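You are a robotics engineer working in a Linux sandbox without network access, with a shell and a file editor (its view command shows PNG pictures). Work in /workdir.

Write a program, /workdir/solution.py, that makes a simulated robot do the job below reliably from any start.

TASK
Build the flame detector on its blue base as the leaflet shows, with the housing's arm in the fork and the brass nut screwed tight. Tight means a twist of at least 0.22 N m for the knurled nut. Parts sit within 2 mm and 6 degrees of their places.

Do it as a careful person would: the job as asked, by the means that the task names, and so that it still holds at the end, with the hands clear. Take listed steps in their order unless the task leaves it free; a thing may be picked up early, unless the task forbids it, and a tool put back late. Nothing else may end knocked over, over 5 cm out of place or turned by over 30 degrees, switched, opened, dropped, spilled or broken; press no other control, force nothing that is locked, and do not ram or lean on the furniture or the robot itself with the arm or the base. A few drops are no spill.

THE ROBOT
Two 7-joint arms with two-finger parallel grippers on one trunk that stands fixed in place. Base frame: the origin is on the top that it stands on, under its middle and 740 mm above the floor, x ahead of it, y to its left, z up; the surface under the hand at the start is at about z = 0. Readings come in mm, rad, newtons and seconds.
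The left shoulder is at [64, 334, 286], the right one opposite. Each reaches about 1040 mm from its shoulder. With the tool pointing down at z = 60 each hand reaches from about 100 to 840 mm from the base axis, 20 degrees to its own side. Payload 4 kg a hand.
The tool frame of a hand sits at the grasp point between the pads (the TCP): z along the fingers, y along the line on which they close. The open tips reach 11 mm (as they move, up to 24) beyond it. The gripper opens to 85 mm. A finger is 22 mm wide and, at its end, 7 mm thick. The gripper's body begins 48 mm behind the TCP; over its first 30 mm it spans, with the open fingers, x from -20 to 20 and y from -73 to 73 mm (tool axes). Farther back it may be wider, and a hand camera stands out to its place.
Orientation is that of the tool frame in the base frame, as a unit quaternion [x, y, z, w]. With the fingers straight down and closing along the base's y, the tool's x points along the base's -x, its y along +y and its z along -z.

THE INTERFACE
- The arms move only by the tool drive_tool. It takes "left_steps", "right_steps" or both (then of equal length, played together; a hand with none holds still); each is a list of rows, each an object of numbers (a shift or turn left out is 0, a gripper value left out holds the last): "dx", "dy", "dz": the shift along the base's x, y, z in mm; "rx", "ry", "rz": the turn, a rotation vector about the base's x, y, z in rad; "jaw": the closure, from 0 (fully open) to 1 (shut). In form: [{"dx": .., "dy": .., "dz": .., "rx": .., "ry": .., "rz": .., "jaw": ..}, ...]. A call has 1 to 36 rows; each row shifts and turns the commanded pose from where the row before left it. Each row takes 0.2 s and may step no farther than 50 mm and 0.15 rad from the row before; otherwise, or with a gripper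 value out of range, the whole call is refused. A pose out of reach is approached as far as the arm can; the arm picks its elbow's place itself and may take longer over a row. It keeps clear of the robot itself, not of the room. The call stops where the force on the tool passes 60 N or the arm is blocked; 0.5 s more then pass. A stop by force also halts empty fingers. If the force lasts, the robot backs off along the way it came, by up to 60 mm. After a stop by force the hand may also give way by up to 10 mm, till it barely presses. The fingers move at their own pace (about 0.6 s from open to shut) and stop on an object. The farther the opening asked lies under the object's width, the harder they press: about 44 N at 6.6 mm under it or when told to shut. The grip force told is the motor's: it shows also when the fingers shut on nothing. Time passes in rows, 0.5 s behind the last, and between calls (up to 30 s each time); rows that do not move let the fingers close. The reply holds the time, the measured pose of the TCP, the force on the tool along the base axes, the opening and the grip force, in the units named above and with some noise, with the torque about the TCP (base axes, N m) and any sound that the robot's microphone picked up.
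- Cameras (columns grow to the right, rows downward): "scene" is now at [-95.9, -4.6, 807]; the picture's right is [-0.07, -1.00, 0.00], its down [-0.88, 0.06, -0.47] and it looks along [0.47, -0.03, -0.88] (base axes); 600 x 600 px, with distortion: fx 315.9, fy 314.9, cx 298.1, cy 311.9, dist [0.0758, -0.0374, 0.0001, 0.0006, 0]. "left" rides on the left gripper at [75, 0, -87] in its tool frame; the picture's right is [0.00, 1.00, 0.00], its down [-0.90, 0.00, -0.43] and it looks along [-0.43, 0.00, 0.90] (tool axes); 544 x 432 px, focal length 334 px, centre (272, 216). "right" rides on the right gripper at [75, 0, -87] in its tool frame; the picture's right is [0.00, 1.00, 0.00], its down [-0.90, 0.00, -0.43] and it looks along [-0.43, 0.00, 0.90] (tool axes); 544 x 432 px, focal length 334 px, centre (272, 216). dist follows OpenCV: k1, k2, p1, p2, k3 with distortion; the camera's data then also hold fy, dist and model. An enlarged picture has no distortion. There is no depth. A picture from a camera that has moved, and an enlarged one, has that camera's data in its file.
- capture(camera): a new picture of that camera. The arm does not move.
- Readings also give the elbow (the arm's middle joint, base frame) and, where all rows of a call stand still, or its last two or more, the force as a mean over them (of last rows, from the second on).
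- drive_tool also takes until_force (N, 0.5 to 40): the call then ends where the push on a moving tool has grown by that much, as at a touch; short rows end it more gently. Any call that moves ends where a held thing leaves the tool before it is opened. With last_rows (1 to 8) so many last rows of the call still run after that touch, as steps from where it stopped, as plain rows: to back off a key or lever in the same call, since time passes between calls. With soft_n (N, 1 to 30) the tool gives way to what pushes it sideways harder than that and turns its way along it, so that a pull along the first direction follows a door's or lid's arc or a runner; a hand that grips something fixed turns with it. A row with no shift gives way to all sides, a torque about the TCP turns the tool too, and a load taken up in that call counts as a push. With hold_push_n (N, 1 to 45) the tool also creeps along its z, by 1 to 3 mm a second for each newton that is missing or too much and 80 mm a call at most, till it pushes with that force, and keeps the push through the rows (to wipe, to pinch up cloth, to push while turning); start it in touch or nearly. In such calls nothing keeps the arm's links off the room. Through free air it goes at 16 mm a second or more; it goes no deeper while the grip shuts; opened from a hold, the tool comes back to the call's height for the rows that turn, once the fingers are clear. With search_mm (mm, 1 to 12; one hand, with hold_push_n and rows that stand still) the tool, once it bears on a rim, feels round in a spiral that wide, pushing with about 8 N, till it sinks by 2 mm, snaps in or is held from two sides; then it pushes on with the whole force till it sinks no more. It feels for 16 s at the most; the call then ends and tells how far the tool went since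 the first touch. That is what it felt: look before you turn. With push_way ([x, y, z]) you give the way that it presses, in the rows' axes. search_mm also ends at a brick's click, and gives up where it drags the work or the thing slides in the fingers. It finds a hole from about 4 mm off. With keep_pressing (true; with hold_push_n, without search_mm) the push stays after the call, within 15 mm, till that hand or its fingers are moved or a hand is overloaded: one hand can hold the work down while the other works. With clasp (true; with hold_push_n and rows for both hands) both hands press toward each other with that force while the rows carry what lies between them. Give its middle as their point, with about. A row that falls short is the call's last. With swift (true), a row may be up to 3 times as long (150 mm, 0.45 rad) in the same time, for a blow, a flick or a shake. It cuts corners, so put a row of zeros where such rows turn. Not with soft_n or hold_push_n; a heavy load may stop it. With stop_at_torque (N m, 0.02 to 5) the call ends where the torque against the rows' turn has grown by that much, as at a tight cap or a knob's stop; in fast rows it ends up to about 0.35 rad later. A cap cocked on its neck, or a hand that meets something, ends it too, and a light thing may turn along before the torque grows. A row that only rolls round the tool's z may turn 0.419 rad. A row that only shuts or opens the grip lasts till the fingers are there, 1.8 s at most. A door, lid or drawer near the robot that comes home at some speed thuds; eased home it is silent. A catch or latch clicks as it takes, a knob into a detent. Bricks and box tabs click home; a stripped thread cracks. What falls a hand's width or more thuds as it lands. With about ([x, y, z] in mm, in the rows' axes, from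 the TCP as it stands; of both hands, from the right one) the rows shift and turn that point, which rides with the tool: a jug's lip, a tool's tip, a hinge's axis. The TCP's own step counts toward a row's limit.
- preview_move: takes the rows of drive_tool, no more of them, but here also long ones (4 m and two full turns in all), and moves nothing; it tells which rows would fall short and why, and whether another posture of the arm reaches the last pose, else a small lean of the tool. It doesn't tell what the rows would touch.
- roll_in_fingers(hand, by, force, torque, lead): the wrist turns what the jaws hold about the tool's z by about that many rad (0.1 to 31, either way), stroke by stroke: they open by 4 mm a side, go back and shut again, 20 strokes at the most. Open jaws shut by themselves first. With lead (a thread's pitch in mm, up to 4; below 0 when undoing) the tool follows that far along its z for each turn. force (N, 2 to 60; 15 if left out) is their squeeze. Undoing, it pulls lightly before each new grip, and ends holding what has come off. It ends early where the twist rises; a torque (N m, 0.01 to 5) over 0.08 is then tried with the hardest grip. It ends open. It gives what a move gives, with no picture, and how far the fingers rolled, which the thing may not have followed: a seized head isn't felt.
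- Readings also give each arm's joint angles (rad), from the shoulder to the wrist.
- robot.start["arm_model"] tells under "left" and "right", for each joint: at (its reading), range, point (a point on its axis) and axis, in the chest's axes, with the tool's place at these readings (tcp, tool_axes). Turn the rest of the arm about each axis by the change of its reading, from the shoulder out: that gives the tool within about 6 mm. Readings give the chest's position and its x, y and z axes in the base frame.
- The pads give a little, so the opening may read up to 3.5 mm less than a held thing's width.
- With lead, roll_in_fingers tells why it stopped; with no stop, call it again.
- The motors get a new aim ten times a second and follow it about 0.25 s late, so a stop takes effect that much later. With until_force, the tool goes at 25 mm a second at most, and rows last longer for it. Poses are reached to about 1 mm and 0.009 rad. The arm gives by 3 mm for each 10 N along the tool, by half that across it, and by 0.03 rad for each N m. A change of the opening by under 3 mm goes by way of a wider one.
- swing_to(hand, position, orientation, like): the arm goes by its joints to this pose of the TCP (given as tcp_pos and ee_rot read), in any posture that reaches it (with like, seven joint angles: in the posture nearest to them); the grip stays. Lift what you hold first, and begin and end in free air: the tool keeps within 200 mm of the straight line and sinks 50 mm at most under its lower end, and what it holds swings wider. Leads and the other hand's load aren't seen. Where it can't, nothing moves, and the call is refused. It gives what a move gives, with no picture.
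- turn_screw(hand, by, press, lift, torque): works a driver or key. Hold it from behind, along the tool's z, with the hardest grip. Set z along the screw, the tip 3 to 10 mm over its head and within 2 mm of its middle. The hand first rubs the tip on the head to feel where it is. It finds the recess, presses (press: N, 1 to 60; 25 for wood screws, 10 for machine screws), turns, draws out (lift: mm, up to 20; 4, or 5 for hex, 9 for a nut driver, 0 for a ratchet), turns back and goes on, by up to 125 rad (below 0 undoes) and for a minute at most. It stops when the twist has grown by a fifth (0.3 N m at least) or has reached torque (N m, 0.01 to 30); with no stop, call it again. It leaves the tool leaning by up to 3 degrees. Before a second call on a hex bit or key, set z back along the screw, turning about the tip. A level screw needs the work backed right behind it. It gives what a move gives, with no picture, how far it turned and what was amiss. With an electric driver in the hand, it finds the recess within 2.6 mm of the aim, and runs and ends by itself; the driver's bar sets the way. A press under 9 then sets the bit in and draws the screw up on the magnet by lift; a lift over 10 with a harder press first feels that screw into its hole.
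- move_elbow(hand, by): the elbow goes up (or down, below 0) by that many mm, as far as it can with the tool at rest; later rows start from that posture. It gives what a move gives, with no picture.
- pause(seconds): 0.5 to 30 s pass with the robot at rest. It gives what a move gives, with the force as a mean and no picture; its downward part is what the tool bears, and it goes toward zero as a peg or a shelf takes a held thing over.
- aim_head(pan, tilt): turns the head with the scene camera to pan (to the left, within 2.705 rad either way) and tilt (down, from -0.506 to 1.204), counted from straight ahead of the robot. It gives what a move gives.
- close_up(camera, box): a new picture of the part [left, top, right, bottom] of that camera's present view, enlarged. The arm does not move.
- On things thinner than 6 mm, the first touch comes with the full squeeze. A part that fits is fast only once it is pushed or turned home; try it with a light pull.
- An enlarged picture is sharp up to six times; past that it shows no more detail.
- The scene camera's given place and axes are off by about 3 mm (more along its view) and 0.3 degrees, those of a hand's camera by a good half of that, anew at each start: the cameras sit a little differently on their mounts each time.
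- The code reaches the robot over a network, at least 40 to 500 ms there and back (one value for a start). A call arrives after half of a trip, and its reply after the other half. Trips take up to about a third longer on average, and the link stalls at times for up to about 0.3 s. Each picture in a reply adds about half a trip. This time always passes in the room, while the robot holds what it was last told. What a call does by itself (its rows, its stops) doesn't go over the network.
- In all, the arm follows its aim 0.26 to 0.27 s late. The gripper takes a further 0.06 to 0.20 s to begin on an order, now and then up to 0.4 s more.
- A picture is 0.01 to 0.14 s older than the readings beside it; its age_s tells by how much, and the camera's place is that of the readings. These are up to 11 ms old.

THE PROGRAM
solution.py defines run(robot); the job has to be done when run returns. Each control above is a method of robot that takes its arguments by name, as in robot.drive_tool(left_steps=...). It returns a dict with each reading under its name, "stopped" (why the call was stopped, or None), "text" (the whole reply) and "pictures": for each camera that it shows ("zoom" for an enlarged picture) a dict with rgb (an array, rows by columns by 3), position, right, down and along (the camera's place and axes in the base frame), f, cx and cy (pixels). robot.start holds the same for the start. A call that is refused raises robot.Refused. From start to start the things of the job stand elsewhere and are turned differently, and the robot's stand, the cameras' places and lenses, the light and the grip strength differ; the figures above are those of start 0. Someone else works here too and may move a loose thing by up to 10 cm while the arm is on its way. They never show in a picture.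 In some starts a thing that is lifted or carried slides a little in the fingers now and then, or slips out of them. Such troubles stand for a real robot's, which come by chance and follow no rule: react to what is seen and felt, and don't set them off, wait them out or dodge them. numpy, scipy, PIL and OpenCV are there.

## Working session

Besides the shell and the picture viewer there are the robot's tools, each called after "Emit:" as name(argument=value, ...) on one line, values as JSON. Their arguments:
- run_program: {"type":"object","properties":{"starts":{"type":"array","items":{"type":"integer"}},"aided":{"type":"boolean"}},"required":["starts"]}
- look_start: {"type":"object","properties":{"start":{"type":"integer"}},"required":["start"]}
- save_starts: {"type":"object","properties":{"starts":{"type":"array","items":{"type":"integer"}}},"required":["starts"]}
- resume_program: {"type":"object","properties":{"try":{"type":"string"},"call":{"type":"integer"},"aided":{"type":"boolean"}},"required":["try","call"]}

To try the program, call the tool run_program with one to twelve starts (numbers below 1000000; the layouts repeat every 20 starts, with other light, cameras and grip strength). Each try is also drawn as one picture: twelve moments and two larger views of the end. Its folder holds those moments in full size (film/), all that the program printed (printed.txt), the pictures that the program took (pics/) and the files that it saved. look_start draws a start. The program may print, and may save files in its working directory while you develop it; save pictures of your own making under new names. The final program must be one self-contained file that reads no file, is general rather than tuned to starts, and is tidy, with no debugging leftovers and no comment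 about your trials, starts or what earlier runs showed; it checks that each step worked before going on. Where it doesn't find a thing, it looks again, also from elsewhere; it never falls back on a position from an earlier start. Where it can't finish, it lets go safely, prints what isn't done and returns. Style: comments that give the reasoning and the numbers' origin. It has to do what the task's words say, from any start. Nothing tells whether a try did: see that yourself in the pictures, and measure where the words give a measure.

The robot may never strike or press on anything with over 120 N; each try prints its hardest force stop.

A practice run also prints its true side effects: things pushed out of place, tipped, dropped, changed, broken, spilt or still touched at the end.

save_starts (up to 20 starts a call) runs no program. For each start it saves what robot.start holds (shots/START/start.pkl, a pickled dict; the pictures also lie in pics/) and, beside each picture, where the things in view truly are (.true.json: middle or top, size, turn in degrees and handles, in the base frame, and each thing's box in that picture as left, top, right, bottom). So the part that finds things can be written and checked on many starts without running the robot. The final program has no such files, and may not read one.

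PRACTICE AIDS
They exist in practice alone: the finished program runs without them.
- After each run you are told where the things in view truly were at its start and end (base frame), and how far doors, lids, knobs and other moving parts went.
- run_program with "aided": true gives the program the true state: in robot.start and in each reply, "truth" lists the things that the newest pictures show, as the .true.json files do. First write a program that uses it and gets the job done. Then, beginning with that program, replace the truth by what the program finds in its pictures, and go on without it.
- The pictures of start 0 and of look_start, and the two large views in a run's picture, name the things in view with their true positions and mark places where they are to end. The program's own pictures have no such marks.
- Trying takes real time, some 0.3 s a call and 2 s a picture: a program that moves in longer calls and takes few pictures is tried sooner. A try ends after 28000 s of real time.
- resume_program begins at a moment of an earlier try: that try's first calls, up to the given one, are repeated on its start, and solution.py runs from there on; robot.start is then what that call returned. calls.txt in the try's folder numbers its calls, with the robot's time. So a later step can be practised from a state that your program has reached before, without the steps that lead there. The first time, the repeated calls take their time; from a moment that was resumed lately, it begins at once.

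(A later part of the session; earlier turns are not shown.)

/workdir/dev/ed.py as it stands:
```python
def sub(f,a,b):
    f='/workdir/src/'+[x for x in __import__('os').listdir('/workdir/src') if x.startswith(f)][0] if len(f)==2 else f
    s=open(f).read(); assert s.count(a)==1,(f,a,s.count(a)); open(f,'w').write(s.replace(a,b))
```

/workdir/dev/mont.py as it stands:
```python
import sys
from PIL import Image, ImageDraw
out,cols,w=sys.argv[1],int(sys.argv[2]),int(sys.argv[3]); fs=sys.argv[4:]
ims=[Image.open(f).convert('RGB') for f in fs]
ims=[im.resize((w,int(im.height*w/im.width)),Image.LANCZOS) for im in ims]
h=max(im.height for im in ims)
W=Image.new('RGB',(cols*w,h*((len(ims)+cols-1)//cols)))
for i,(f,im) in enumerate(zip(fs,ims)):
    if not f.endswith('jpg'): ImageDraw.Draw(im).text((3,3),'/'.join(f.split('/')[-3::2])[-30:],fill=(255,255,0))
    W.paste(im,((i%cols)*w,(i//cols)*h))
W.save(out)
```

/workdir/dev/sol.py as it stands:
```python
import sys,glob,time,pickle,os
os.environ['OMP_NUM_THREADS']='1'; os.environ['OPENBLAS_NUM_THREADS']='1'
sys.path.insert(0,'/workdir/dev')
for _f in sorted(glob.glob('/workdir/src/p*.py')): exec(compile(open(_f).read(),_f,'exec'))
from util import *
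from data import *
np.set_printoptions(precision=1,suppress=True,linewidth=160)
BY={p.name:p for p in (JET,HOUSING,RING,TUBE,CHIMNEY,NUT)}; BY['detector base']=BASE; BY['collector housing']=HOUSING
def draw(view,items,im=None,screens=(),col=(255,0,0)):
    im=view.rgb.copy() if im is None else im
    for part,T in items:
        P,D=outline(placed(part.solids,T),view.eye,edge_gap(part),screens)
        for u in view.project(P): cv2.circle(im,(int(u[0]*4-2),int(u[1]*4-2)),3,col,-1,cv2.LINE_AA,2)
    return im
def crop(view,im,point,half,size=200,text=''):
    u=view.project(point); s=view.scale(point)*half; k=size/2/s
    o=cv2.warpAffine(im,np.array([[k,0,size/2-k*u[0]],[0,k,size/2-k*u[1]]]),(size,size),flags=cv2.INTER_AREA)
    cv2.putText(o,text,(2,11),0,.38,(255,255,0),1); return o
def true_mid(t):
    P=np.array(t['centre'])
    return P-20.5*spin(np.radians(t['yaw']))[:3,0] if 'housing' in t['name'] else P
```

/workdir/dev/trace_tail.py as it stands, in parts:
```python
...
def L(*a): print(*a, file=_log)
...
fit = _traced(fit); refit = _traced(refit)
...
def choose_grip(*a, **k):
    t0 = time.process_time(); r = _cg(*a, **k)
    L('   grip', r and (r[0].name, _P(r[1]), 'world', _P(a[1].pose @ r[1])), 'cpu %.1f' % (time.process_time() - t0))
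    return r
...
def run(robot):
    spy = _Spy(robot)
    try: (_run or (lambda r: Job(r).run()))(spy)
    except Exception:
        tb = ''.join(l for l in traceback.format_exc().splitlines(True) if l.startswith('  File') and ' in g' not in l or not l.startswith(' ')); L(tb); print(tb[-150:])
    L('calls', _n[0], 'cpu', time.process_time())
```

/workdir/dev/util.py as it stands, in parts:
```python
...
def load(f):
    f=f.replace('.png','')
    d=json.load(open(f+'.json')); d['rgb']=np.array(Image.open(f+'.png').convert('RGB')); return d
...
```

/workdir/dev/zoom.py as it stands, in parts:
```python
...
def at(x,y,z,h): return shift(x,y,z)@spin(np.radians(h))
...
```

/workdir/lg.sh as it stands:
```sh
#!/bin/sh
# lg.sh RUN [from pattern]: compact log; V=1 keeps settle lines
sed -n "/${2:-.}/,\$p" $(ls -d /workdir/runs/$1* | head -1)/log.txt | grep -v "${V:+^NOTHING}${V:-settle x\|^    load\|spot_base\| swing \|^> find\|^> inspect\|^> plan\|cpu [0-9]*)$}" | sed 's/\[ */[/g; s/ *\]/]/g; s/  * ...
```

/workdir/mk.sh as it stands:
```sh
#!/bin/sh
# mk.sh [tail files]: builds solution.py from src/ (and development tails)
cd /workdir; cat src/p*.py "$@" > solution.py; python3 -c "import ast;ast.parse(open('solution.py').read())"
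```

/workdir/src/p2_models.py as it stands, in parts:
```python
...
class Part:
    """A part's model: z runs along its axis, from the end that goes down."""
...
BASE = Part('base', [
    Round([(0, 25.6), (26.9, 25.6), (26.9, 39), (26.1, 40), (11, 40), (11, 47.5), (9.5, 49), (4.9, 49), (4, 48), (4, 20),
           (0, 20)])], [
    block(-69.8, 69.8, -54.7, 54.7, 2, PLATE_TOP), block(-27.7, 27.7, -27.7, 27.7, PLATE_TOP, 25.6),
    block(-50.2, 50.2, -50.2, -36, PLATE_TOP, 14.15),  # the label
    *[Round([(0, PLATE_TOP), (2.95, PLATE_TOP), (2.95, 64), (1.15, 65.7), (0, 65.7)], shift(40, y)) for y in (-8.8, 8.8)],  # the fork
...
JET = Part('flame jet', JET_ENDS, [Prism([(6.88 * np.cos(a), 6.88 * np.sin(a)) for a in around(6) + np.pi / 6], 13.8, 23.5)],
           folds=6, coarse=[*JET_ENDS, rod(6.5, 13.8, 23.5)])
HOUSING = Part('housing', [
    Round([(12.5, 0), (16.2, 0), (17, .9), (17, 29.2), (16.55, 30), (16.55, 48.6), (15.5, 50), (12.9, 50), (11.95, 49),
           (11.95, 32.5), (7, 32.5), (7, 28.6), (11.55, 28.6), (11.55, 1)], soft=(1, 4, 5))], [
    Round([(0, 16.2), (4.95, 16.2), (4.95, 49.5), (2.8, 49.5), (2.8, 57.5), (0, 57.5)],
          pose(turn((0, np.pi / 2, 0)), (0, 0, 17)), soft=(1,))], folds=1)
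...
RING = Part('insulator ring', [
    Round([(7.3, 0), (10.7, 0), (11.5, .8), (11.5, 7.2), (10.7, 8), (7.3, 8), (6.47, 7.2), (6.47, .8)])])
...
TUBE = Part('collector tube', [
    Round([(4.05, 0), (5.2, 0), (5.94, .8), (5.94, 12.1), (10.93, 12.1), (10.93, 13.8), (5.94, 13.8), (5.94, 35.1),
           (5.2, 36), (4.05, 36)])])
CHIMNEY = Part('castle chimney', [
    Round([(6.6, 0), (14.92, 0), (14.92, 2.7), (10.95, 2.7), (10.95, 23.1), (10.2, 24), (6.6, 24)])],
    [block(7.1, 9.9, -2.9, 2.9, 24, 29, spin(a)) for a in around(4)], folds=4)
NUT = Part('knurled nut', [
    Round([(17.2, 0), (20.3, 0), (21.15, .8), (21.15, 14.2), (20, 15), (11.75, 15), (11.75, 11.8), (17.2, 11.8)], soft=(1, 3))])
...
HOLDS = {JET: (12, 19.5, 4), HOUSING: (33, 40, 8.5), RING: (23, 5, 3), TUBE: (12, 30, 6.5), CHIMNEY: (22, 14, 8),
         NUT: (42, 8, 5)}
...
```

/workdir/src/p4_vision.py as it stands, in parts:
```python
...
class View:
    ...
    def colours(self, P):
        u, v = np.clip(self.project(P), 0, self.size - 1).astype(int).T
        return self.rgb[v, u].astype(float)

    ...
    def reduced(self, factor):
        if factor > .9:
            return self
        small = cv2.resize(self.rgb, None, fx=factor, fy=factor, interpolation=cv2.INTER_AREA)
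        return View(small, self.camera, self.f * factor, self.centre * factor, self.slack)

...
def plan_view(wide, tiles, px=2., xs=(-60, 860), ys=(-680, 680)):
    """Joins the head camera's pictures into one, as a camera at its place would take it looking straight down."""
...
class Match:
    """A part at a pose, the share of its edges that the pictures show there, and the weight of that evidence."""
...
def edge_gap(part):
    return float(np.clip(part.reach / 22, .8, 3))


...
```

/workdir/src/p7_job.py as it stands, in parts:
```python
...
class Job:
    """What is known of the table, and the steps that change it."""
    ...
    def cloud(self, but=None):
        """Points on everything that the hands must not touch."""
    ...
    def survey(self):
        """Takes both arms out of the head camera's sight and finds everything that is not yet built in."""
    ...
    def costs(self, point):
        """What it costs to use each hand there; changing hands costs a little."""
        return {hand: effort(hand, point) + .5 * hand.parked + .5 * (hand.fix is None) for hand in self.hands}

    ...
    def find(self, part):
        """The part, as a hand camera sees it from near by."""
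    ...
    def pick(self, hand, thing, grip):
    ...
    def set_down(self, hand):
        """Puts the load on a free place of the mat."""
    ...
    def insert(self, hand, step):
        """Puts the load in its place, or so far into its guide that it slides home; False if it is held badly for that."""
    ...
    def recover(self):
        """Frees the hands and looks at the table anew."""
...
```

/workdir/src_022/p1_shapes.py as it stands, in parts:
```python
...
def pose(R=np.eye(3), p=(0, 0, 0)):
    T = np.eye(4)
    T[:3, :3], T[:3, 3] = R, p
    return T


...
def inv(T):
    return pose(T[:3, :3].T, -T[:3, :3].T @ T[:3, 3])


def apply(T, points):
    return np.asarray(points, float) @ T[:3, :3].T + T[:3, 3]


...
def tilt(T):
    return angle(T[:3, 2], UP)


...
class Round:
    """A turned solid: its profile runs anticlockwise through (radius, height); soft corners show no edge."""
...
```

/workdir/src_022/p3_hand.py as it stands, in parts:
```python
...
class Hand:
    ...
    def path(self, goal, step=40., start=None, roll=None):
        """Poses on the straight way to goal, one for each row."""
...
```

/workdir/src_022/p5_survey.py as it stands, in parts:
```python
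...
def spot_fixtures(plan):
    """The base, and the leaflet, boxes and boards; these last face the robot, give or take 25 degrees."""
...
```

```bash
cd /workdir && W=190 ./lg.sh 023_start79 | sed -n 1,48p; echo; W=250 ./lg.sh 023_start78 "build insulator" | sed -n 1,12p;  W=220 ./lg.sh 023_start65 "> screw" | cut -c1-200
```

```text
> recover
> survey
 base 0.70 821 [255.3 105.5 -0.] t0.0 h-96
 castle chimney 0.72 163 [193.4 222 -0.] t0.1 h-138
 knurled nut 0.73 150 [423.6 216.9 1.2] t0.8 h-157
 housing 0.64 167 [411.3 381.8 5.] t17.1 h-43
 collector tube 0.67 82 [431.9 44.7 0.9] t0.1 h-175
 insulator ring 0.62 88 [267.5 -210.3 0.7] t0.6 h150
 insulator ring 0.60 84 [306 -0.1 0.1] t0.4 h180
 flame jet 0.59 39 [321.8 -186.1 2.7] t81.9 h169
> build flame jet
> calibrate right
 v4 calibrate base sh 0.77 sc 723 [252 99.8 -0.] t0.1 h-96 moved [0.7 0.1 -0.]
 fix [0.6 -0.4 -1.2] [-0.1 1 0.4] [252 99.8 -0.] t0.1 h-96
 recognise v5 flame jet sh 0.41 sc 11 [314.9 -193.4 3.5] t24.9 h145 tilt 25
!! TROUBLE in find the flame jet is not where it was seen
> recover
> survey
 base 0.70 816 [252 99.8 -0.] t0.0 h-96
 castle chimney 0.71 159 [190.1 216.3 0.] t0.1 h-138
 knurled nut 0.72 146 [420.2 211.2 1.3] t0.8 h-157
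 housing 0.64 163 [408.7 376.6 4.1] t17.1 h-43
 collector tube 0.67 83 [428.6 39.1 0.9] t0.2 h-175
 insulator ring 0.62 88 [264.2 -216 0.7] t0.6 h150
 insulator ring 0.60 79 [302.7 -5.8 0.1] t0.4 h-180
 flame jet 0.60 42 [319 -192 2.] t82.2 h169
> build flame jet
 v6 inspect jet sh 0.22 sc -3 [255.2 96.6 33.6] t4.1 h-59 moved [1.8 -0.9 -1.4]
 recognise v7 flame jet sh 0.72 sc 44 [316.2 -190.1 7.7] t88.2 h40 tilt 88
 grip ('right', '[17.1 0.6 31.] t45.0 h-178', 'world', '[315.7 -220.5 25.7] t43.2 h-91') cpu 2.3
> pick right flame jet 
 v8 check jet sh 0.72 sc 43 [315.8 -189.9 6.5] t89.2 h-23 moved [-0.4 0.2 -1.2]
 #62 t114 r n6 uf5 -> [315.2 -223.1 24.6] t46.1 h-92 err [0.4 -2 1.4] F [0.6 0.1 0.4] op 20.8 gf 0 stopped in row 6 (right hand): the force on the tool changed by as much as was asked; the 
!! TROUBLE in pick the fingers touched something on their way to the flame jet
> recover
> survey
 base 0.70 818 [252 99.8 -0.] t0.0 h-96
 castle chimney 0.72 161 [190.1 216.2 0.2] t0.1 h-138
 knurled nut 0.73 150 [420.2 211.2 1.3] t0.8 h-157
 housing 0.65 168 [408.6 376.5 4.2] t17.1 h-43
 collector tube 0.67 82 [428.6 39 0.9] t0.1 h-175
 insulator ring 0.63 88 [264.2 -216 0.7] t0.6 h150
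 insulator ring 0.59 78 [302.7 -5.8 0.1] t0.4 h-180
 flame jet 0.60 40 [318.2 -191.6 3.4] t81.6 h168
> build flame jet
 recognise v9 flame jet sh 0.74 sc 52 [316 -189.7 7.4] t89.3 h-9 tilt 91
 grip None cpu 3.1
 grip ('right', '[20.7 1.9 24.6] t57.0 h-175', 'world', '[315.1 -214.6 27.8] t33.7 h-92') cpu 2.3

> build insulator ring
> calibrate left
 v30 calibrate base sh 0.62 sc 413 [238 33.1 0.] t0.0 h-154 moved [-0.8 0.4 0.]
 fix [0.9 0.7 1.2] [0 0.2 -0.] [238 33.1 0.] t0.0 h-154
 recognise v31 insulator ring sh 0.86 sc 137 [156.7 -282.2 0.3] t0.2 h-22 tilt 0
 grip ('left', '[0 0 26.] t0.0 h48', 'world', '[156.5 -282.1 26.1] t0.0 h25') cpu 3.0
> pick left insulator ring 
 PREVIEW left hand would fall short: row 7 (row 7: the arm would meet the robot's body; short by 2.0 mm and 0.07 rad; no clear posture reaches the last pose from here; it does with the tool turned by [-0.244, -0.105, 0.0] rad about the bas
 PREVIEW left hand would fall short: row 8 (row 8: the arm would meet the other arm; short by 2.0 mm and 0.087 rad; no clear posture reaches the last pose from here; it does with the tool turned by [-0.244, -0.105, 0.0] rad about the base 
 PREVIEW left hand would fall short: row 8, 9 (row 8: the arm would meet the other arm; short by 2.0 mm and 0.07 rad; no clear posture reaches the last pose from here; it does with the tool turned by [-0.244, -0.105, 0.0] rad about the bas
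 PREVIEW left hand would fall short: row 9, 10, 11 (row 9: the arm would meet the other arm; short by 2.0 mm and 0.07 rad; no clear posture reaches the last pose from here; it does with the tool turned by [-0.244, -0.105, 0.0] rad about th
 PREVIEW left hand would fall short: row 6, 14, 15, 16, 17, 18, 19 (row 6: joint 6 at its end (1 is at the shoulder); short by 18.0 mm and 0.0 rad; no clear posture reaches the last pose from here; it does with the tool turned by [-0.244, 
> screw knurled nut knurled nut
 #407 t524 l n5 uf5 -> [363 2.7 110.3] t0.3 h0 err [0 0.1 -0.6] F [0.4 -0.1 0.9] op 55.5 gf 0 
 #408 t591 l roll_ n0 {'by': 31, 'torque': 0.32} -> [365.3 1.6 107.3] t0.7 h100 err [2.3 -1 -3.6] F [0.1 -0.3 -1.] op 62.4 gf 0 
['stopped', 'text', 't', 'chest position', 'chest axes', 'head pan, tilt', 'fingers rolled', 'strokes', 'pictures']
 fingers rolled: 17.104 strokes: 6
 #409 t617 l roll_ n0 {'by': 31, 'torque': 0.32} -> [366 1.9 106.9] t0.7 h-151 err [0.7 0.3 -0.4] F [0.1 0.7 -0.2] op 61.4 gf 0 the twist at the wrist rose to the torque asked for
 fingers rolled: 2.077 strokes: 3 stopped: the twist at the wrist rose to the torque asked for
 #410 t630 l roll_ n0 {'by': 31, 'torque': 0.32} -> [366.1 1.7 107.2] t0.9 h179 err [0.1 -0.2 0.3] F [-0.4 0 0.] op 61.9 gf 0 the twist at the wrist rose to the torque asked for
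 fingers rolled: 0.401 strokes: 2 stopped: the twist at the wrist rose to the torque asked for
 #411 t644 l roll_ n0 {'by': 31, 'torque': 0.32} -> [367 1.1 107.5] t0.9 h149 err [0.9 -0.6 0.3] F [-0.3 -0.2 0.4] op 62.6 gf 0 the twist at the wrist rose to the torque asked for
 fingers rolled: 0.401 strokes: 2 stopped: the twist at the wrist rose to the torque asked for
 #412 t657 l roll_ n0 {'by': 31, 'torque': 0.32} -> [366.9 0.1 107.3] t1.0 h140 err [-0.1 -1 -0.2] F [0.3 -0.5 0.1] op 61.6 gf 0 the twist at the wrist rose to the torque asked for
 fingers rolled: 0.122 strokes: 2 stopped: the twist at the wrist rose to the torque asked for
 v115 inspect nut sh 0.72 sc 94 [362.5 2.3 81.9] t0.4 h-104 moved [-0 0.1 0.5]
> leave
calls 418 cpu 132.081842659
```

```bash
cd /workdir && python3 dev/mont.py m.png 4 420 runs/023_start55/v053.jpg runs/023_start55/v098.jpg runs/023_start71/v076.jpg runs/023_start79/v005.jpg runs/023_start79/v008.jpg runs/023_start79/v009.jpg runs/023_start65/v055.jpg runs/023_start65/v076.jpg; grep -h "aim_at base" runs/023*/log.txt | awk '{print $5}' | sort | tr '\n' ' '
```

```text
0.37 0.59 0.61 0.63 0.64 0.67 0.68 0.68 0.68 0.70 0.70 0.71 0.71 0.71 0.71 0.71 0.72 0.72 0.72 0.72 0.72 0.73 0.73 0.73 0.73 0.74 0.74 0.75 0.75 0.75 0.75 0.76 0.76 0.76 0.76 0.76 0.76 0.77 0.77 0.77 0.77 0.77 0.78 0.78 0.78 0.79 0.80 0.81 0.81 
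```

View /workdir/m.png

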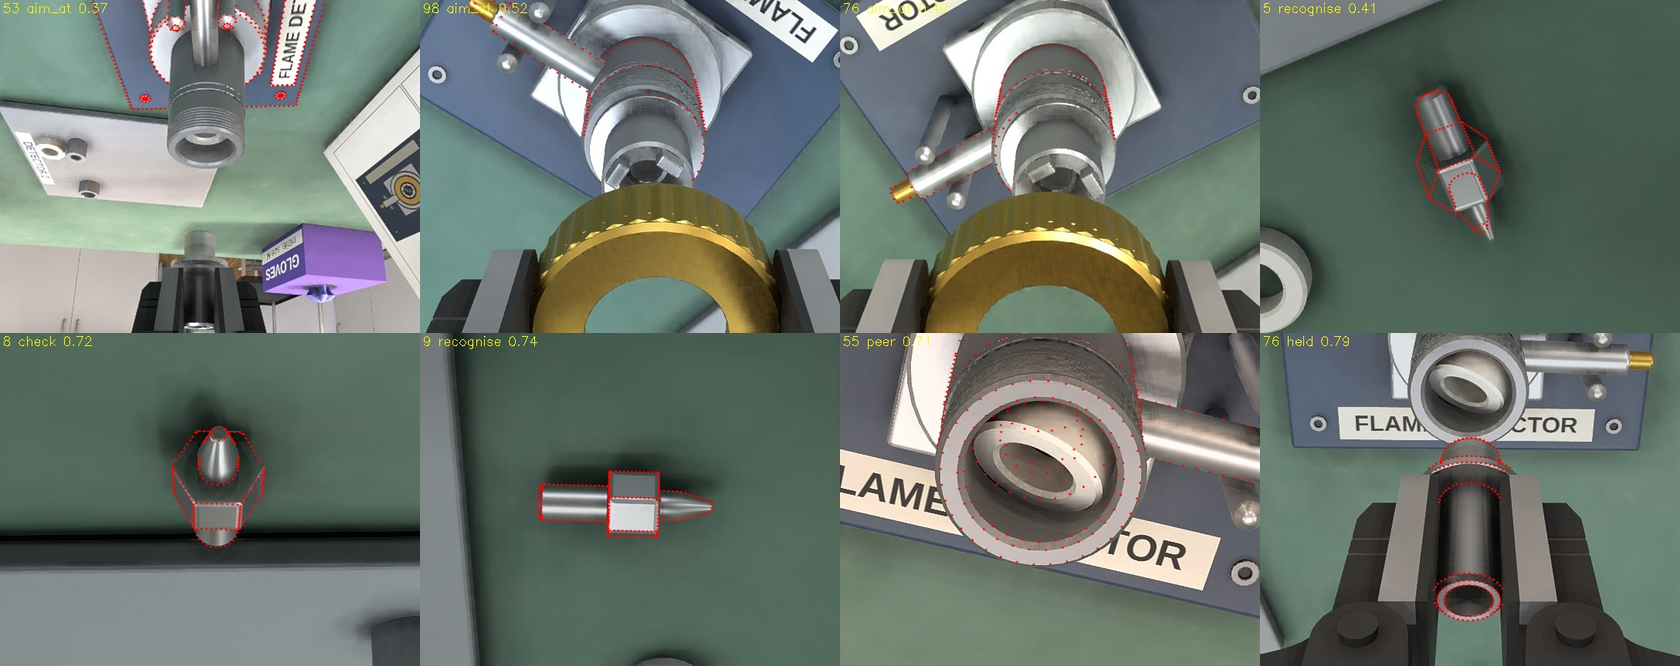

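```bash
cd /workdir && cat > /tmp/e.py <<'E'
import sys; sys.path.insert(0,'/workdir/dev')
from ed import sub
sub('p4', """    return Match(part, T, hit.sum() / max(len(hit), .8 * len(kept)), (hit - .35 * (left + right) - .2).sum() * edge_gap(part))
""", """    due = max(len(hit), (.35 if part is BASE else .8) * len(kept))  # only the base may reach well out of the picture
    return Match(part, T, hit.sum() / due, (hit - .35 * (left + right) - .2).sum() * edge_gap(part))
""")
E
python3 /tmp/e.py
cat > dev/scr_tail.py <<'E'


# ======== development: the robot first lays parts down ('l') or turns them over ('f'), then does the job
_leans = leans
def _scramble(robot, todo):
    global leans
    j = Job(robot); j.survey()
    for part, mode in todo:
        F = pose(np.diag([1., -1., -1.]), (0, 0, part.height))
        flipped = Part('x', [Round([(0, 0), (1, 0), (1, 1), (0, 1)])]); flipped.skin = apply(F, part.skin); flipped.height = part.height; flipped.middle = part.middle; HOLDS[flipped] = HOLDS[part]
        def leans(load):
            found = _leans(Match(flipped, load.pose @ F))
            return found if mode == 'f' else sorted([(c - 20, T, s) for c, T, s in _leans(load) if not s], key=lambda f: f[0])
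        for _ in range(5):
            try:
                thing = j.find(part); L('SAB', part.name, 'tilt %.0f' % np.degrees(tilt(thing.pose)))
                if tilt(thing.pose) > (2.8 if mode == 'f' else 1): break
                hand, grip = choose_grip(j.costs(thing.middle), thing, j.cloud(thing), lambda h, g: min((f[0] for f in leans(Match(part, inv(g)))), default=np.inf), j.tried)
                j.pick(hand, thing, grip); j.set_down(hand)
            except Exception as e:
                L('SAB trouble', repr(e)); j.recover()
        j.tried = []
    leans = _leans
    L('SAB scrambled'); j.strayed = False; j.missed = None
    j.run()
def _run(robot):
    import os
    _scramble(robot, SCR.get(int(os.getcwd().split('start')[-1]), []))
E
cat > /tmp/cfg.py <<'E'
SCR = {80: [(NUT, 'f'), (HOUSING, 'l')], 82: [(CHIMNEY, 'f'), (NUT, 'l')], 83: [(HOUSING, 'f'), (TUBE, 'f'), (RING, 'l')], 89: [(NUT, 'f'), (CHIMNEY, 'l'), (JET, 'l')]}
TRIES = 22
E
./mk.sh dev/trace_tail.py dev/scr_tail.py /tmp/cfg.py
```

```text
(no output)
```

Emit:
run_program(starts=[80,82,83,89])

```text
start 80: the program ran to its end; ended at 167 s after 299 calls; force stops 0; side effects: fid nut is still touched; picture: runs/024_start80/film.png
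truly, at the start (base frame, mm): detector base middle [244.0, 19.0, 33.0], turned -64.0 degrees; flame jet middle [430.0, -246.0, 18.0], turned 5.0 degrees; collector housing middle [278.0, 205.0, 33.0], turned -90.0 degrees; insulator ring middle [271.0, -351.0, 4.0], turned -82.0 degrees; collector tube middle [372.0, -9.0, 18.0], turned -6.0 degrees; insulator ring middle [421.0, -157.0, 4.0], turned -43.0 degrees; castle chimney middle [495.0, 269.0, 15.0], turned -117.0 degrees; knurled nut middle [350.0, 165.0, 16.0], turned -90.0 degrees; flame detector leaflet middle [558.0, -65.0, 133.0], turned -90.0 degrees; detector small parts board middle [295.0, -178.0, 11.0], turned -82.0 degrees; green wipes box middle [580.0, 385.0, 40.0], turned -82.0 degrees; detector metal parts board middle [310.0, 200.0, 4.0], turned -90.0 degrees; purple glove carton middle [580.0, -385.0, 35.0], turned -96.0 degrees
truly, at the end (base frame, mm): detector base middle [244.0, 19.0, 33.0], turned -64.0 degrees; flame jet middle [430.0, -246.0, 18.0], turned 5.0 degrees; collector housing middle [278.0, 205.0, 33.0], turned -90.0 degrees; insulator ring middle [271.0, -351.0, 4.0], turned -82.0 degrees; insulator ring middle [421.0, -157.0, 4.0], turned -43.0 degrees; castle chimney middle [495.0, 269.0, 15.0], turned -117.0 degrees; knurled nut middle [140.0, -220.0, 49.0], turned -48.0 degrees; detector small parts board middle [295.0, -178.0, 11.0], turned -82.0 degrees; flame detector leaflet middle [558.0, -65.0, 133.0], turned -90.0 degrees; purple glove carton middle [580.0, -385.0, 35.0], turned -96.0 degrees; detector metal parts board middle [310.0, 200.0, 4.0], turned -90.0 degrees
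truly, parts that move: centrifuge stop key slides from 0 (shut) to 2 (open) mm: -0 at the start, -0 to -0 on the way, -0 at the end; centrifuge start key slides from 0 (shut) to 2 (open) mm: -0 at the start, -0 to -0 on the way, -0 at the end
in set_down
  File "solution.py", line 1382, in travel
  File "solution.py", line 1372, in park
<run_path>.Trouble: the left hand has no clear way up

start 82: the program ran to its end; ended at 1097 s after 610 calls; force stops 0; side effects: none; picture: runs/024_start82/film.png
truly, at the start (base frame, mm): detector base middle [268.0, 24.0, 33.0], turned 90.0 degrees; flame jet middle [184.0, -99.0, 26.0], turned 177.0 degrees; collector housing middle [228.0, 255.0, 33.0], turned -90.0 degrees; insulator ring middle [387.0, 79.0, 4.0], turned 174.0 degrees; collector tube middle [203.0, -289.0, 18.0], turned 42.0 degrees; insulator ring middle [349.0, -88.0, 10.0], turned -178.0 degrees; castle chimney middle [290.0, 164.0, 19.0], turned -116.0 degrees; knurled nut middle [143.0, 98.0, 8.0], turned -54.0 degrees; green wipes box middle [530.0, 435.0, 40.0], turned -82.0 degrees; flame detector leaflet middle [522.0, 101.0, 133.0], turned -90.0 degrees; detector small parts board middle [260.0, -150.0, 11.0], turned -90.0 degrees; detector metal parts board middle [260.0, 250.0, 4.0], turned -90.0 degrees; purple glove carton middle [530.0, -335.0, 35.0], turned -96.0 degrees
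truly, at the end (base frame, mm): detector base middle [268.0, 24.0, 33.0], turned 90.0 degrees; collector housing middle [268.0, 44.0, 65.0], turned 90.0 degrees; collector tube middle [268.0, 24.0, 86.0], turned 36.0 degrees; insulator ring middle [268.0, 24.0, 86.0], turned 178.0 degrees; castle chimney middle [295.0, -365.0, 15.0], turned -120.0 degrees; knurled nut middle [142.0, 106.0, 21.0], turned -116.0 degrees; green wipes box middle [530.0, 435.0, 40.0], turned -82.0 degrees; purple glove carton middle [530.0, -335.0, 35.0], turned -96.0 degrees; detector metal parts board middle [260.0, 250.0, 4.0], turned -90.0 degrees
truly, parts that move: centrifuge stop key slides from 0 (shut) to 2 (open) mm: -0 at the start, -0 to -0 on the way, -0 at the end
Not done: castle chimney, knurled nut. The last trouble: the castle chimney can be neither gripped nor pushed where it is.

start 83: the program ran to its end; ended at 1109 s after 844 calls; force stops 0; side effects: none; picture: runs/024_start83/film.png
truly, at the start (base frame, mm): detector base middle [337.0, -68.0, 33.0], turned -100.0 degrees; flame jet middle [409.0, -286.0, 18.0], turned 30.0 degrees; collector housing middle [411.0, 266.0, 25.0], turned 7.0 degrees; insulator ring middle [233.0, -190.0, 12.0], turned -70.0 degrees; collector tube middle [359.0, -243.0, 26.0], turned -13.0 degrees; insulator ring middle [333.0, -339.0, 4.0], turned -153.0 degrees; castle chimney middle [433.0, 138.0, 15.0], turned -72.0 degrees; knurled nut middle [393.0, 69.0, 12.0], turned 150.0 degrees; flame detector leaflet middle [577.0, -33.0, 133.0], turned -93.0 degrees; detector metal parts board middle [310.0, 150.0, 4.0], turned -90.0 degrees; detector small parts board middle [310.0, -250.0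, 11.0], turned -90.0 degrees; green wipes box middle [580.0, 335.0, 40.0], turned -82.0 degrees; purple glove carton middle [580.0, -435.0, 35.0], turned -96.0 degrees
truly, at the end (base frame, mm): detector base middle [337.0, -68.0, 33.0], turned -100.0 degrees; collector housing middle [333.0, -88.0, 65.0], turned -99.0 degrees; collector tube middle [337.0, -68.0, 86.0], turned -165.0 degrees; insulator ring middle [336.0, -67.0, 86.0], turned 15.0 degrees; castle chimney middle [443.0, 228.0, 15.0], turned -72.0 degrees; knurled nut middle [393.0, 69.0, 12.0], turned 150.0 degrees; centrifuge stop key middle [452.0, 754.0, 166.0], slid to -0.0 (shut 0.0, open 2.0); centrifuge start key middle [452.0, 794.0, 166.0], slid to -0.0 (shut 0.0, open 2.0); detector small parts board middle [310.0, -250.0, 11.0], turned -90.0 degrees; purple glove carton middle [580.0, -435.0, 35.0], turned -96.0 degrees; green wipes box middle [580.0, 335.0, 40.0], turned -82.0 degrees
truly, parts that move: centrifuge stop key slides from 0 (shut) to 2 (open) mm: -0 at the start, -0 to -0 on the way, -0 at the end; centrifuge start key slides from 0 (shut) to 2 (open) mm: -0 at the start, -0 to -0 on the way, -0 at the end
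Not done: castle chimney, knurled nut. The last trouble: the blue base is not in sight.

start 89: the program ran to its end; ended at 1233 s after 646 calls; force stops 0; side effects: none; picture: runs/024_start89/film.png
truly, at the start (base frame, mm): detector base middle [217.0, -75.0, 33.0], turned 80.0 degrees; flame jet middle [425.0, -384.0, 18.0], turned 116.0 degrees; collector housing middle [469.0, 285.0, 25.0], turned 104.0 degrees; insulator ring middle [302.0, -184.0, 12.0], turned 158.0 degrees; collector tube middle [459.0, -296.0, 18.0], turned -118.0 degrees; insulator ring middle [470.0, -132.0, 4.0], turned -77.0 degrees; castle chimney middle [436.0, 146.0, 23.0], turned 159.0 degrees; knurled nut middle [469.0, -61.0, 8.0], turned -88.0 degrees; flame detector leaflet middle [619.0, -83.0, 133.0], turned -86.0 degrees; detector small parts board middle [360.0, -250.0, 11.0], turned -90.0 degrees; detector metal parts board middle [360.0, 150.0, 4.0], turned -90.0 degrees; green wipes box middle [630.0, 335.0, 40.0], turned -82.0 degrees; purple glove carton middle [630.0, -435.0, 35.0], turned -96.0 degrees
truly, at the end (base frame, mm): detector base middle [217.0, -75.0, 33.0], turned 80.0 degrees; collector housing middle [220.0, -54.0, 65.0], turned 81.0 degrees; insulator ring middle [217.0, -74.0, 76.0], turned -83.0 degrees; castle chimney middle [217.0, -73.0, 104.0], turned 82.0 degrees; knurled nut middle [158.0, -220.0, 8.0], turned -107.0 degrees; detector small parts board middle [360.0, -250.0, 11.0], turned -90.0 degrees
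truly, parts that move: centrifuge stop key slides from 0 (shut) to 2 (open) mm: -0 at the start, -0 to -0 on the way, -0 at the end
Not done: knurled nut. The last trouble: the left hand has no clear way up.
```

```bash
cd /workdir; ./ev.sh 024 | cut -c1-1500; W=330 ./lg.sh 024_start80 "set_down" | grep -v "^ [a-z ]* 0\.[0-9]* " | sed -n 1,26p
```

```text
== /workdir/runs/024_start80
survey SAB knurled nut tilt 0 l32/32 set_down SAB knurled nut tilt 89 l90/30 !!lift drive_tool was refused: row 1 steps farther than a row can; nothing moved; SAB trouble Trouble('drive_tool was refused: row 1 steps farther than a row can; nothing moved') set_down pv !!travel left hand has no clear way up; File "solution.py", line 1985, in _scramble File "solution.py", line 1665, in pick File "solution.py", line 1673, in lift File "solution.py", line 454, in follow File "solution.py", line 1854, in _c File "solution.py", line 377, in call File "solution.py", line 1963, in run File "solution.py", line 1994, in _run File "solution.py", line 1987, in _scramble File "solution.py", line 1791, in recover File "solution.py", line 1689, in set_down File "solution.py", line 1382, in travel File "solution.py", line 1372, in park calls 299 cpu 128.356619114
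== /workdir/runs/024_start82
survey SAB castle chimney tilt 22 l32/27 set_down SAB castle chimney tilt 101 r57/21 set_down SAB castle chimney tilt 179 SAB knurled nut tilt 0 r32/32 set_down pv stop@#99 !!find knurled nut is not where it was seen; SAB trouble Trouble('the knurled nut is not where it was seen') survey SAB knurled nut tilt 89 SAB scrambled survey | jet: l0/0 | housing: r0/0 | ring: r0/0 | tube: l0/0 | ring: l20/23 v72:insp0.53/4.9 press | chimney: none none shove | chimney: none none shove | chimney: none none shove | chimney: none none shove | chimney: none none shove !!shove castle chimney can be neither gripped nor pushed where it is; survey | chimney: none none shove !!shove castle chimney can be neither gripped nor pushed where it is; survey | chimney: none none shove !!shove castle chimney can be neither gripped nor pushed where it is; survey | chimney: none none shove !!shove castle chimney can be neither gripped nor pushed where it is; survey | chimney: none none shove !!shove castle chimney can be neither gripped nor pushed where it is; survey | chimney: none none shove !!shove castle chimney can be neither gripped nor pushed where it is; survey | chimney: none none shove !!shove castle chimney can be neither gripped nor pushed where it is; survey | chimney: none none shove !!shove castle chimney can be neither gripped nor pushed where it is; survey | chimney: none none shove !!shove castle chimney can be neither gripped nor pushed where it is; survey | chimney: none none shove !!s
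== /workdir/runs/024_start83
survey SAB housing tilt 0 l32/32 set_down stop@#45 !!find housing is not where it was seen; SAB trouble Trouble('the housing is not where it was seen') survey SAB housing tilt 89 l57/34 v24:chec0.56/0.4 v26:chec0.56/0.2 v28:held0.57/1.0 set_down stop@#97 SAB housing tilt 180 pv SAB collector tube tilt 0 r32/32 set_down SAB collector tube tilt 103 r45/57 set_down SAB collector tube tilt 102 r45/57 set_down SAB collector tube tilt 102 r45/57 set_down SAB collector tube tilt 102 r45/56 set_down SAB insulator ring tilt 0 r0/0 set_down stop@#296 SAB insulator ring tilt 0 r0/0 set_down stop@#315 SAB insulator ring tilt 0 r0/0 set_down stop@#336 SAB insulator ring tilt 0 r0/0 set_down stop@#354 SAB insulator ring tilt 0 r0/0 set_down stop@#374 SAB scrambled survey | jet: r0/0 | housing: none l57/57 !!check housing is no longer where it was seen; survey | housing: none l45/45 set_down | housing: l57/32 v105:chec0.52/0.2 v107:chec0.56/0.4 v109:held0.56/1.4 set_down stop@#507 | housing: l0/0 v119:held0.56/3.8 v121:held0.57/0.4 | ring: l0/0 | tube: r45/57 v141:aim_0.50/2.3 | ring: r0/0 | chimney: l0/0 v157:chec0.04/0.1 !!check castle chimney is no longer where it was seen; survey !!survey blue base is not in sight; survey !!survey blue base is not in sight; survey !!survey blue base is not in sight; survey !!survey blue base is not in sight; survey !!survey blue base is not in sight; survey !!survey blue base is not in sight; survey !!survey blue base is not in sight; survey !!survey bl
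== /workdir/runs/024_start89
survey SAB knurled nut tilt 0 r32/32 set_down stop@#42 SAB knurled nut tilt 92 r90/1 v11:chec0.56/0.7 set_down stop@#61 SAB knurled nut tilt 169 SAB castle chimney tilt 0 r32/32 set_down stop@#84 !!travel right  24 (right hand): held thing left tool; SAB trouble Trouble('the right arm was stopped in row 24 (right hand): the held thing left the tool; the commanded pose is now the survey SAB castle chimney tilt 100 SAB flame jet tilt 0 r32/32 set_down stop@#122 SAB flame jet tilt 88 SAB scrambled survey | jet: r32/56 stop@#162 !!pick fingers touched something on their way to flame jet; survey | jet: none none shove | jet: !!find flame jet is not where it was seen; survey | jet: find_strayed v30:insp0.22/1.5 r32/57 stop@#228 !!pick fingers touched something on their way to flame jet; survey | jet: r32/57 | housing: l0/0 | ring: r0/0 stop@#344 !!travel right  10 (right hand): held thing left tool; survey | ring: find_strayed v64:insp0.50/1.6 r0/0 | tube: r0/0 | ring: r0/0 | chimney: none r90/9 set_down stop@#477 !!travel right  29 (right hand): held thing left tool; survey | chimney: none r90/11 set_down | chimney: r45/55 v109:aim_0.46/0.3 | nut: none l57/56 set_down stop@#561 | nut: !!find knurled nut is not where it was seen; survey | nut: find_strayed v120:insp0.30/6.5 l45/42 v122:chec0.54/2.6 v126:aim_0.43/1.8 stop@#623 F9@#624 v130:aim_0.37/0.2 !!aim_at base is not where it was; set_down survey !!survey left hand has no clear way up; survey !!survey left hand has no clear wa
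> set_down left
 #43 t108 l n14 uf4 -> [158.2 -221.4 29.7] t58.4 h180 err [1 -0.9 0.9] F [0.4 0.2 2.5] op 41.3 gf 28 
 #44 t109 l n1 -> [158 -221.5 27.9] t57.9 h180 err [0.8 -1 -0.9] F [-0.6 0.1 -0.4] op 50.9 gf 0 
 recognise v9 knurled nut sh 0.61 sc 59 [130.9 -217.5 23.6] t88.7 h-162 tilt 89
SAB knurled nut tilt 89
 grip ('left', '[14.8 -8.7 8.] t90.0 h-30', 'world', '[138.1 -208.5 38.7] t30.0 h-177') cpu 5.3
> pick left knurled nut 
 v10 check nut sh 0.58 sc 57 [131.9 -216.9 21.8] t88.5 h-11 moved [1.1 0.6 -1.9]
 #54 t127 l n9 uf5 -> [140.2 -208.4 37.] t29.9 h-178 err [0.1 -0.4 0.5] F [0 0.4 -0.3] op 51.1 gf 0 
 v11 check nut sh 0.58 sc 71 [131.6 -216.6 22.4] t88.8 h-15 moved [-0.3 0.3 0.6]
 #57 t131 l n1 -> [139.9 -208.1 36.3] t30.1 h-179 err [-0.2 -0.1 -0.2] F [0.3 0.8 0.9] op 40.7 gf 28 
 left hand out of reach, approached as far as the arm can: row 29 (row 29: joint 6, 7 at its end (1 is at the shoulder); short by 1.0 mm and 0.122 rad) left joints allow a turn about the tool's z of: [6.283, 0.0]
!! TROUBLE in lift drive_tool was refused: row 1 steps farther than a row can; nothing moved
SAB trouble Trouble('drive_tool was refused: row 1 steps farther than a row can; nothing moved')
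> recover
 left hand out of reach, approached as far as the arm can: row 3 (row 3: joint 6, 7 at its end (1 is at the shoulder); short by 6.0 mm and 0.0 rad) left joints allow a turn about the tool's z of: [6.283, 0.0]
> set_down left
 PREVIEW left hand would fall short: row 1, 2 (row 1: joint 6, 7 at its end (1 is at the shoulder); short by 12.0 mm and 0.0 rad; another posture of the arm reaches the last pose)
 PREVIEW left hand would fall short: row 1, 2, 3 (row 1: joint 6, 7 at its end (1 is at the shoulder); short by 18.0 mm and 0.0 rad; another posture of the arm reaches the last pose)
 PREVIEW left hand would fall short: row 1, 2, 3, 4 (row 1: joint 6, 7 at its end (1 is at the shoulder); short by 20.0 mm and 0.0 rad; another posture of the arm reaches the last pose)
 PREVIEW left hand would fall short: row 1, 2, 3 (row 1: joint 6, 7 at its end (1 is at the shoulder); short by 54.0 mm and 0.0 rad; another posture of the arm reaches the last pose)
 PREVIEW left hand would fall short: row 1, 2, 3, 4, 5 (row 1: joint 6, 7 at its end (1 is at the shoulder); short by 22.0 mm and 0.0 rad; another posture of the arm reaches the last pose)
 PREVIEW left hand would fall short: row 1, 2 (row 1: joint 6, 7 at its end (1 is at the shoulder); short by 12.0 mm and 0.0 rad; another posture of the arm reaches the last pose)
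 PREVIEW left hand would fall short: row 1, 2, 3 (row 1: joint 6, 7 at its end (1 is at the shoulder); short by 18.0 mm and 0.0 rad; another posture of the arm reaches the last pose)
 PREVIEW left hand would fall short: row 1, 2, 3, 4 (row 1: joint 6, 7 at its end (1 is at the shoulder); short by 20.0 mm and 0.0 rad; another posture of the arm reaches the last pose)
 PREVIEW left hand would fall short: row 1, 2 (row 1: joint 6, 7 at its end (1 is at the shoulder); short by 54.0 mm and 0.0 rad; another posture of the arm reaches the last pose)
```

```bash
cd /workdir && grep -n "^  #" runs/024_start80/log.txt | sed -n 8,26p | tr -s ' ' | cut -c1-170; echo; W=300 ./lg.sh 024_start89 "v119 " | grep -v "^ [a-z ]* 0\.[0-9]* " | sed -n 1,36p | cut -c1-230
```

```text
30: #34 settle x0 [369. 177.9 56. ] t32.1 h35 err [ 0. -0.1 1.8] q3 -0.71 q7 -1.00
31: #35 t92 l drive n7 {'until_force': 5} -> [357.9 170.3 33.7] t32.1 h35 err [0.2 0.3 1.6] rot 0.3 F [ 0.2 -1. 0.5] op 51.2 gf 0 q3 -0.70 q7 -1.03 
32: #36 settle x1 [358. 170.3 32.4] t32.0 h35 err [0.3 0.3 0.3] q3 -0.70 q7 -1.03
34: #38 t95 l drive n1 -> [358. 170.4 32.8] t31.6 h35 err [0.3 0.4 0.7] rot 0.5 F [ 0.5 -0.1 2.3] op 41.3 gf 27 q3 -0.70 q7 -1.03 
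38: #42 settle x0 [ 157.4 -221.3 69.8] t58.2 h180 err [ 0.2 -0.8 -0.5] q3 -1.67 q7 1.61
39: #43 t108 l drive n14 {'until_force': 4} -> [ 158.2 -221.4 29.7] t58.4 h180 err [ 1. -0.9 0.9] rot 0.1 F [0.4 0.2 2.5] op 41.3 gf 28 q3 -1.64 q7 1.67 
40: #44 t109 l drive n1 -> [ 158. -221.5 27.9] t57.9 h180 err [ 0.8 -1. -0.9] rot 0.5 F [-0.6 0.1 -0.4] op 50.9 gf 0 q3 -1.64 q7 1.67 
42: #48 settle x0 [ 140.8 -221.2 104.8] t0.1 h180 err [-0.2 -0.3 -0.7] q3 -1.35 q7 0.98
47: #51 settle x0 [ 134.2 -176.7 95.7] t30.0 h-177 err [-0.9 -0.6 0.7] q3 -1.28 q7 0.21
49: #53 settle x0 [ 140. -191.6 64.3] t29.9 h-178 err [-0.3 0.3 0. ] q3 -1.24 q7 0.24
50: #54 t127 l drive n9 {'until_force': 5} -> [ 140.2 -208.4 37. ] t29.9 h-178 err [ 0.1 -0.4 0.5] rot 0.4 F [ 0. 0.4 -0.3] op 51.1 gf 0 q3 -1.19 q7 0.22 
51: #55 settle x1 [ 139.9 -208.2 36.7] t29.9 h-179 err [-0.2 -0.2 0.2] q3 -1.19 q7 0.23
53: #57 t131 l drive n1 -> [ 139.9 -208.1 36.3] t30.1 h-179 err [-0.2 -0.1 -0.2] rot 0.3 F [0.3 0.8 0.9] op 40.7 gf 28 q3 -1.19 q7 0.22 

 recognise v119 knurled nut sh 0.38 sc 4 [430 -38.4 20.9] t88.5 h-25 tilt 91
!! TROUBLE in find the knurled nut is not where it was seen
> recover
> survey
> build knurled nut
 v120 inspect nut sh 0.30 sc -16 [215 -79 79.4] t2.8 h81 moved [-1.6 0.9 -6.5]
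 recognise v121 knurled nut sh 0.71 sc 57 [420.1 -47.9 19.7] t87.4 h-38 tilt 87
 grip ('left', '[11.2 -4.7 20.2] t45.0 h-23', 'world', '[430.4 -31.2 32.7] t42.4 h-122') cpu 0.8
> pick left knurled nut 
 v122 check nut sh 0.54 sc 57 [420.1 -47.9 22.3] t85.6 h-42 moved [-0 -0.1 2.6]
 #605 t1146 l n8 uf5 -> [430.2 -32.7 35.9] t40.9 h-122 err [0.2 -1.2 -0.1] F [0.3 0.6 -0.2] op 51.1 gf 0 
 v123 check nut sh 0.70 sc 60 [419.4 -49 23.1] t89.2 h-33 moved [-0.7 -1.1 0.8]
 #609 t1150 l n1 -> [430.6 -31.8 36.2] t40.4 h-121 err [0.6 -0.3 0.2] F [0.2 -0.6 -0.9] op 40.8 gf 42 
 v124 held sh 0.70 [418.7 -49.5 52.3] t89.6 h-30 moved [-0.4 -0.2 -0.9]
> insert left knurled nut
 v125 held sh 0.67 [217.4 -74.8 155.5] t2.3 h-130 moved [0.4 0.3 -0.6]
 v126 aim_at base sh 0.43 [214.9 -75.5 -0.] t0.0 h80 moved [-1.8 -0.4 -0.]
 v127 aim_at housing sh 0.77 [214.7 -75.6 39.8] t0.0 h81 moved [-0.3 -0.1 -0.1]
 v128 aim_at chimney sh 0.82 [214.9 -75.4 89.7] t0.0 h80 moved [0.3 0.2 -0.4]
 #618 t1162 l n5 uf6 -> [201.9 -83.3 130.9] t51.5 h-153 err [0.5 -0.5 -0.1] F [0.1 -0.8 -0.8] op 40.8 gf 42 
 #623 t1170 l n17 uf8 -> [201 -82.4 113.4] t51.8 h-152 err [-0.4 0.4 7.7] F [-0.5 -0.6 -0.2] op 40.8 gf 43 stopped in row 16 (left hand): the force on the tool changed by as much as was asked; the 
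 #624 t1187 l n1 {'search_mm': 3} -> [201.5 -80.9 113.1] t51.6 h-153 err [0.5 1.5 -0.3] F [-4.2 -2.5 9.2] op 40.8 gf 42 
 left joints allow a turn about the tool's z of: [2.793, -0.873] the left tool went since the first touch: [0.1, 2.5, -0.1]
 v129 held sh 0.66 [216 -75.3 157.7] t0.2 h-130 moved [0.8 0.1 0.4]
 v130 aim_at base sh 0.37 [214.9 -75.6 -0.1] t0.0 h80 moved [0 -0.2 -0.]
!! TROUBLE in aim_at the base is not where it was
> recover
> set_down left
 #633 t1200 l n14 uf4 -> [148.1 -213.6 26.4] t40.2 h150 err [-0.4 -0.1 0.3] F [-0.3 0.2 2.] op 40.8 gf 42 
 #634 t1202 l n1 -> [148.1 -213.2 24.9] t40.2 h150 err [-0.4 0.3 -1.2] F [-0.5 -0.7 0.4] op 51.4 gf 0 
> survey
!! TROUBLE in survey the left hand has no clear way up
> recover
> survey
!! TROUBLE in survey the left hand has no clear way up
> recover
```

```bash
cd /workdir && python3 dev/mont.py m.png 3 600 runs/024_start80/film/$(ls runs/024_start80/film | sort | sed -n 12p) runs/024_start89/film/$(ls runs/024_start89/film | sort | sed -n 12p) runs/024_start83/film/$(ls runs/024_start83/film | sort | sed -n 12p); ls runs/024_start80/film
```

```text
00_0s.png
01_15s.png
02_16s.png
03_47s.png
04_87s.png
05_92s.png
06_105s.png
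07_111s.png
08_127s.png
09_145s.png
10_152s.png
11_167s.png
```

View /workdir/m.png

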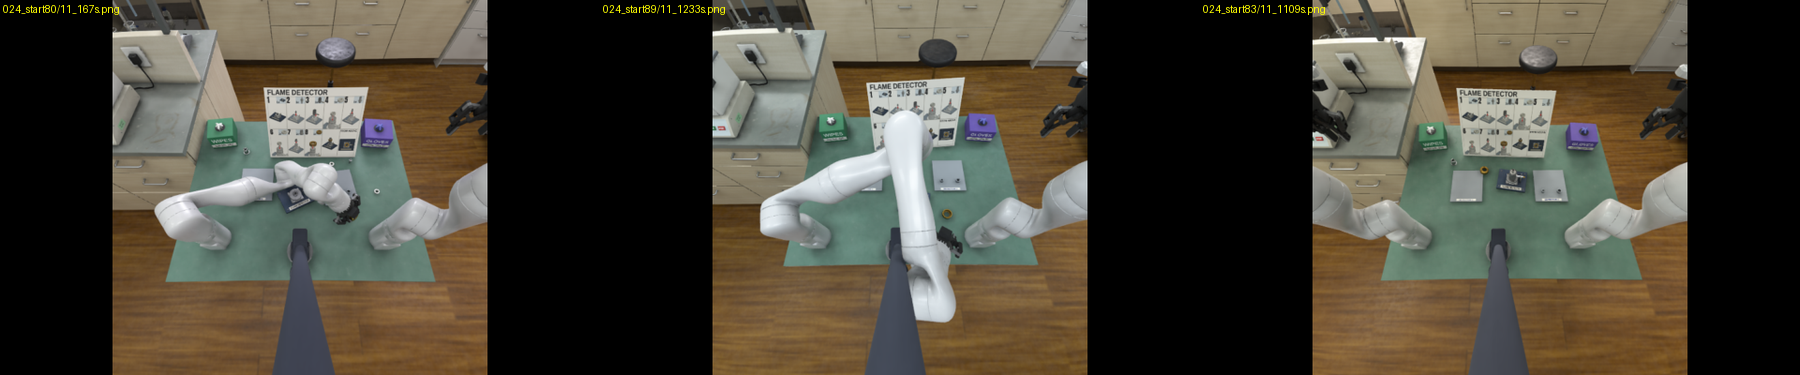

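```bash
cd /workdir/dev && cat > t_base2.py <<'E'
from zoom import *
def pic(f):
    p=json.load(open(f[:-3]+'json')); p['rgb']=np.array(Image.open(f).convert('RGB')); return p
def surveys(run):
    fs=sorted(glob.glob('/workdir/runs/%s/pics/*.png'%run),key=lambda f:int(f.split('/')[-1].split('_')[0]))
    return [(f,fs[i+1:i+13]) for i,f in enumerate(fs) if f.endswith('scene.png') and '000_' not in f]
def plan_of(s): return plan_view(pic(s[0]),[pic(f) for f in s[1]])
if __name__=='__main__':
    S=surveys('024_start83'); ims=[]
    for s in S[0],S[-1]:
        plan=plan_of(s); B=at(337,-68,0,-100)
        plate=np.array([(x, y, 10) for x in np.linspace(-60, 60, 7) for y in np.linspace(-45, 45, 6)])
        v=plan.reduced(1/6); print(np.median(v.colours(apply(B,plate)),0))
        m=fit(BASE,B,[plan.reduced(.5)],(8,8,.1,1e-4,1e-4,.1),start=2.5); print(m.share,m.score)
        b,o=spot_fixtures(plan); print(b.share,b.pose[:3,3],[(x.part.name,round(x.share,2)) for x in o])
        ims.append(crop(plan,plan.rgb,B[:3,3],120,400))
    for v in (121,123,125,126): ims.append(np.array(Image.open('/workdir/runs/024_start89/v%03d.jpg'%v).resize((500,400))))
    Image.fromarray(np.vstack([np.hstack([ims[0],ims[2],ims[3]]),np.hstack([ims[1],ims[4],ims[5]])])).save('/workdir/m.png')
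E
python3 t_base2.py
```

```text
[60.  73.5 88. ]
0.6819993644886067 753.2361046978724
0.681770549226975 [334.3 -64.8  -0. ] [('leaflet', np.float64(0.6)), ('wipes', np.float64(0.69)), ('gloves', np.float64(0.72)), ('board', np.float64(0.54)), ('board with sockets', np.float64(0.48))]
[63. 74. 87.]
0.5552956700487657 495.76646280786855
0.0 [0. 0. 0.] [('leaflet', np.float64(0.6)), ('wipes', np.float64(0.69)), ('gloves', np.float64(0.73)), ('board', np.float64(0.55)), ('board with sockets', np.float64(0.49))]
```

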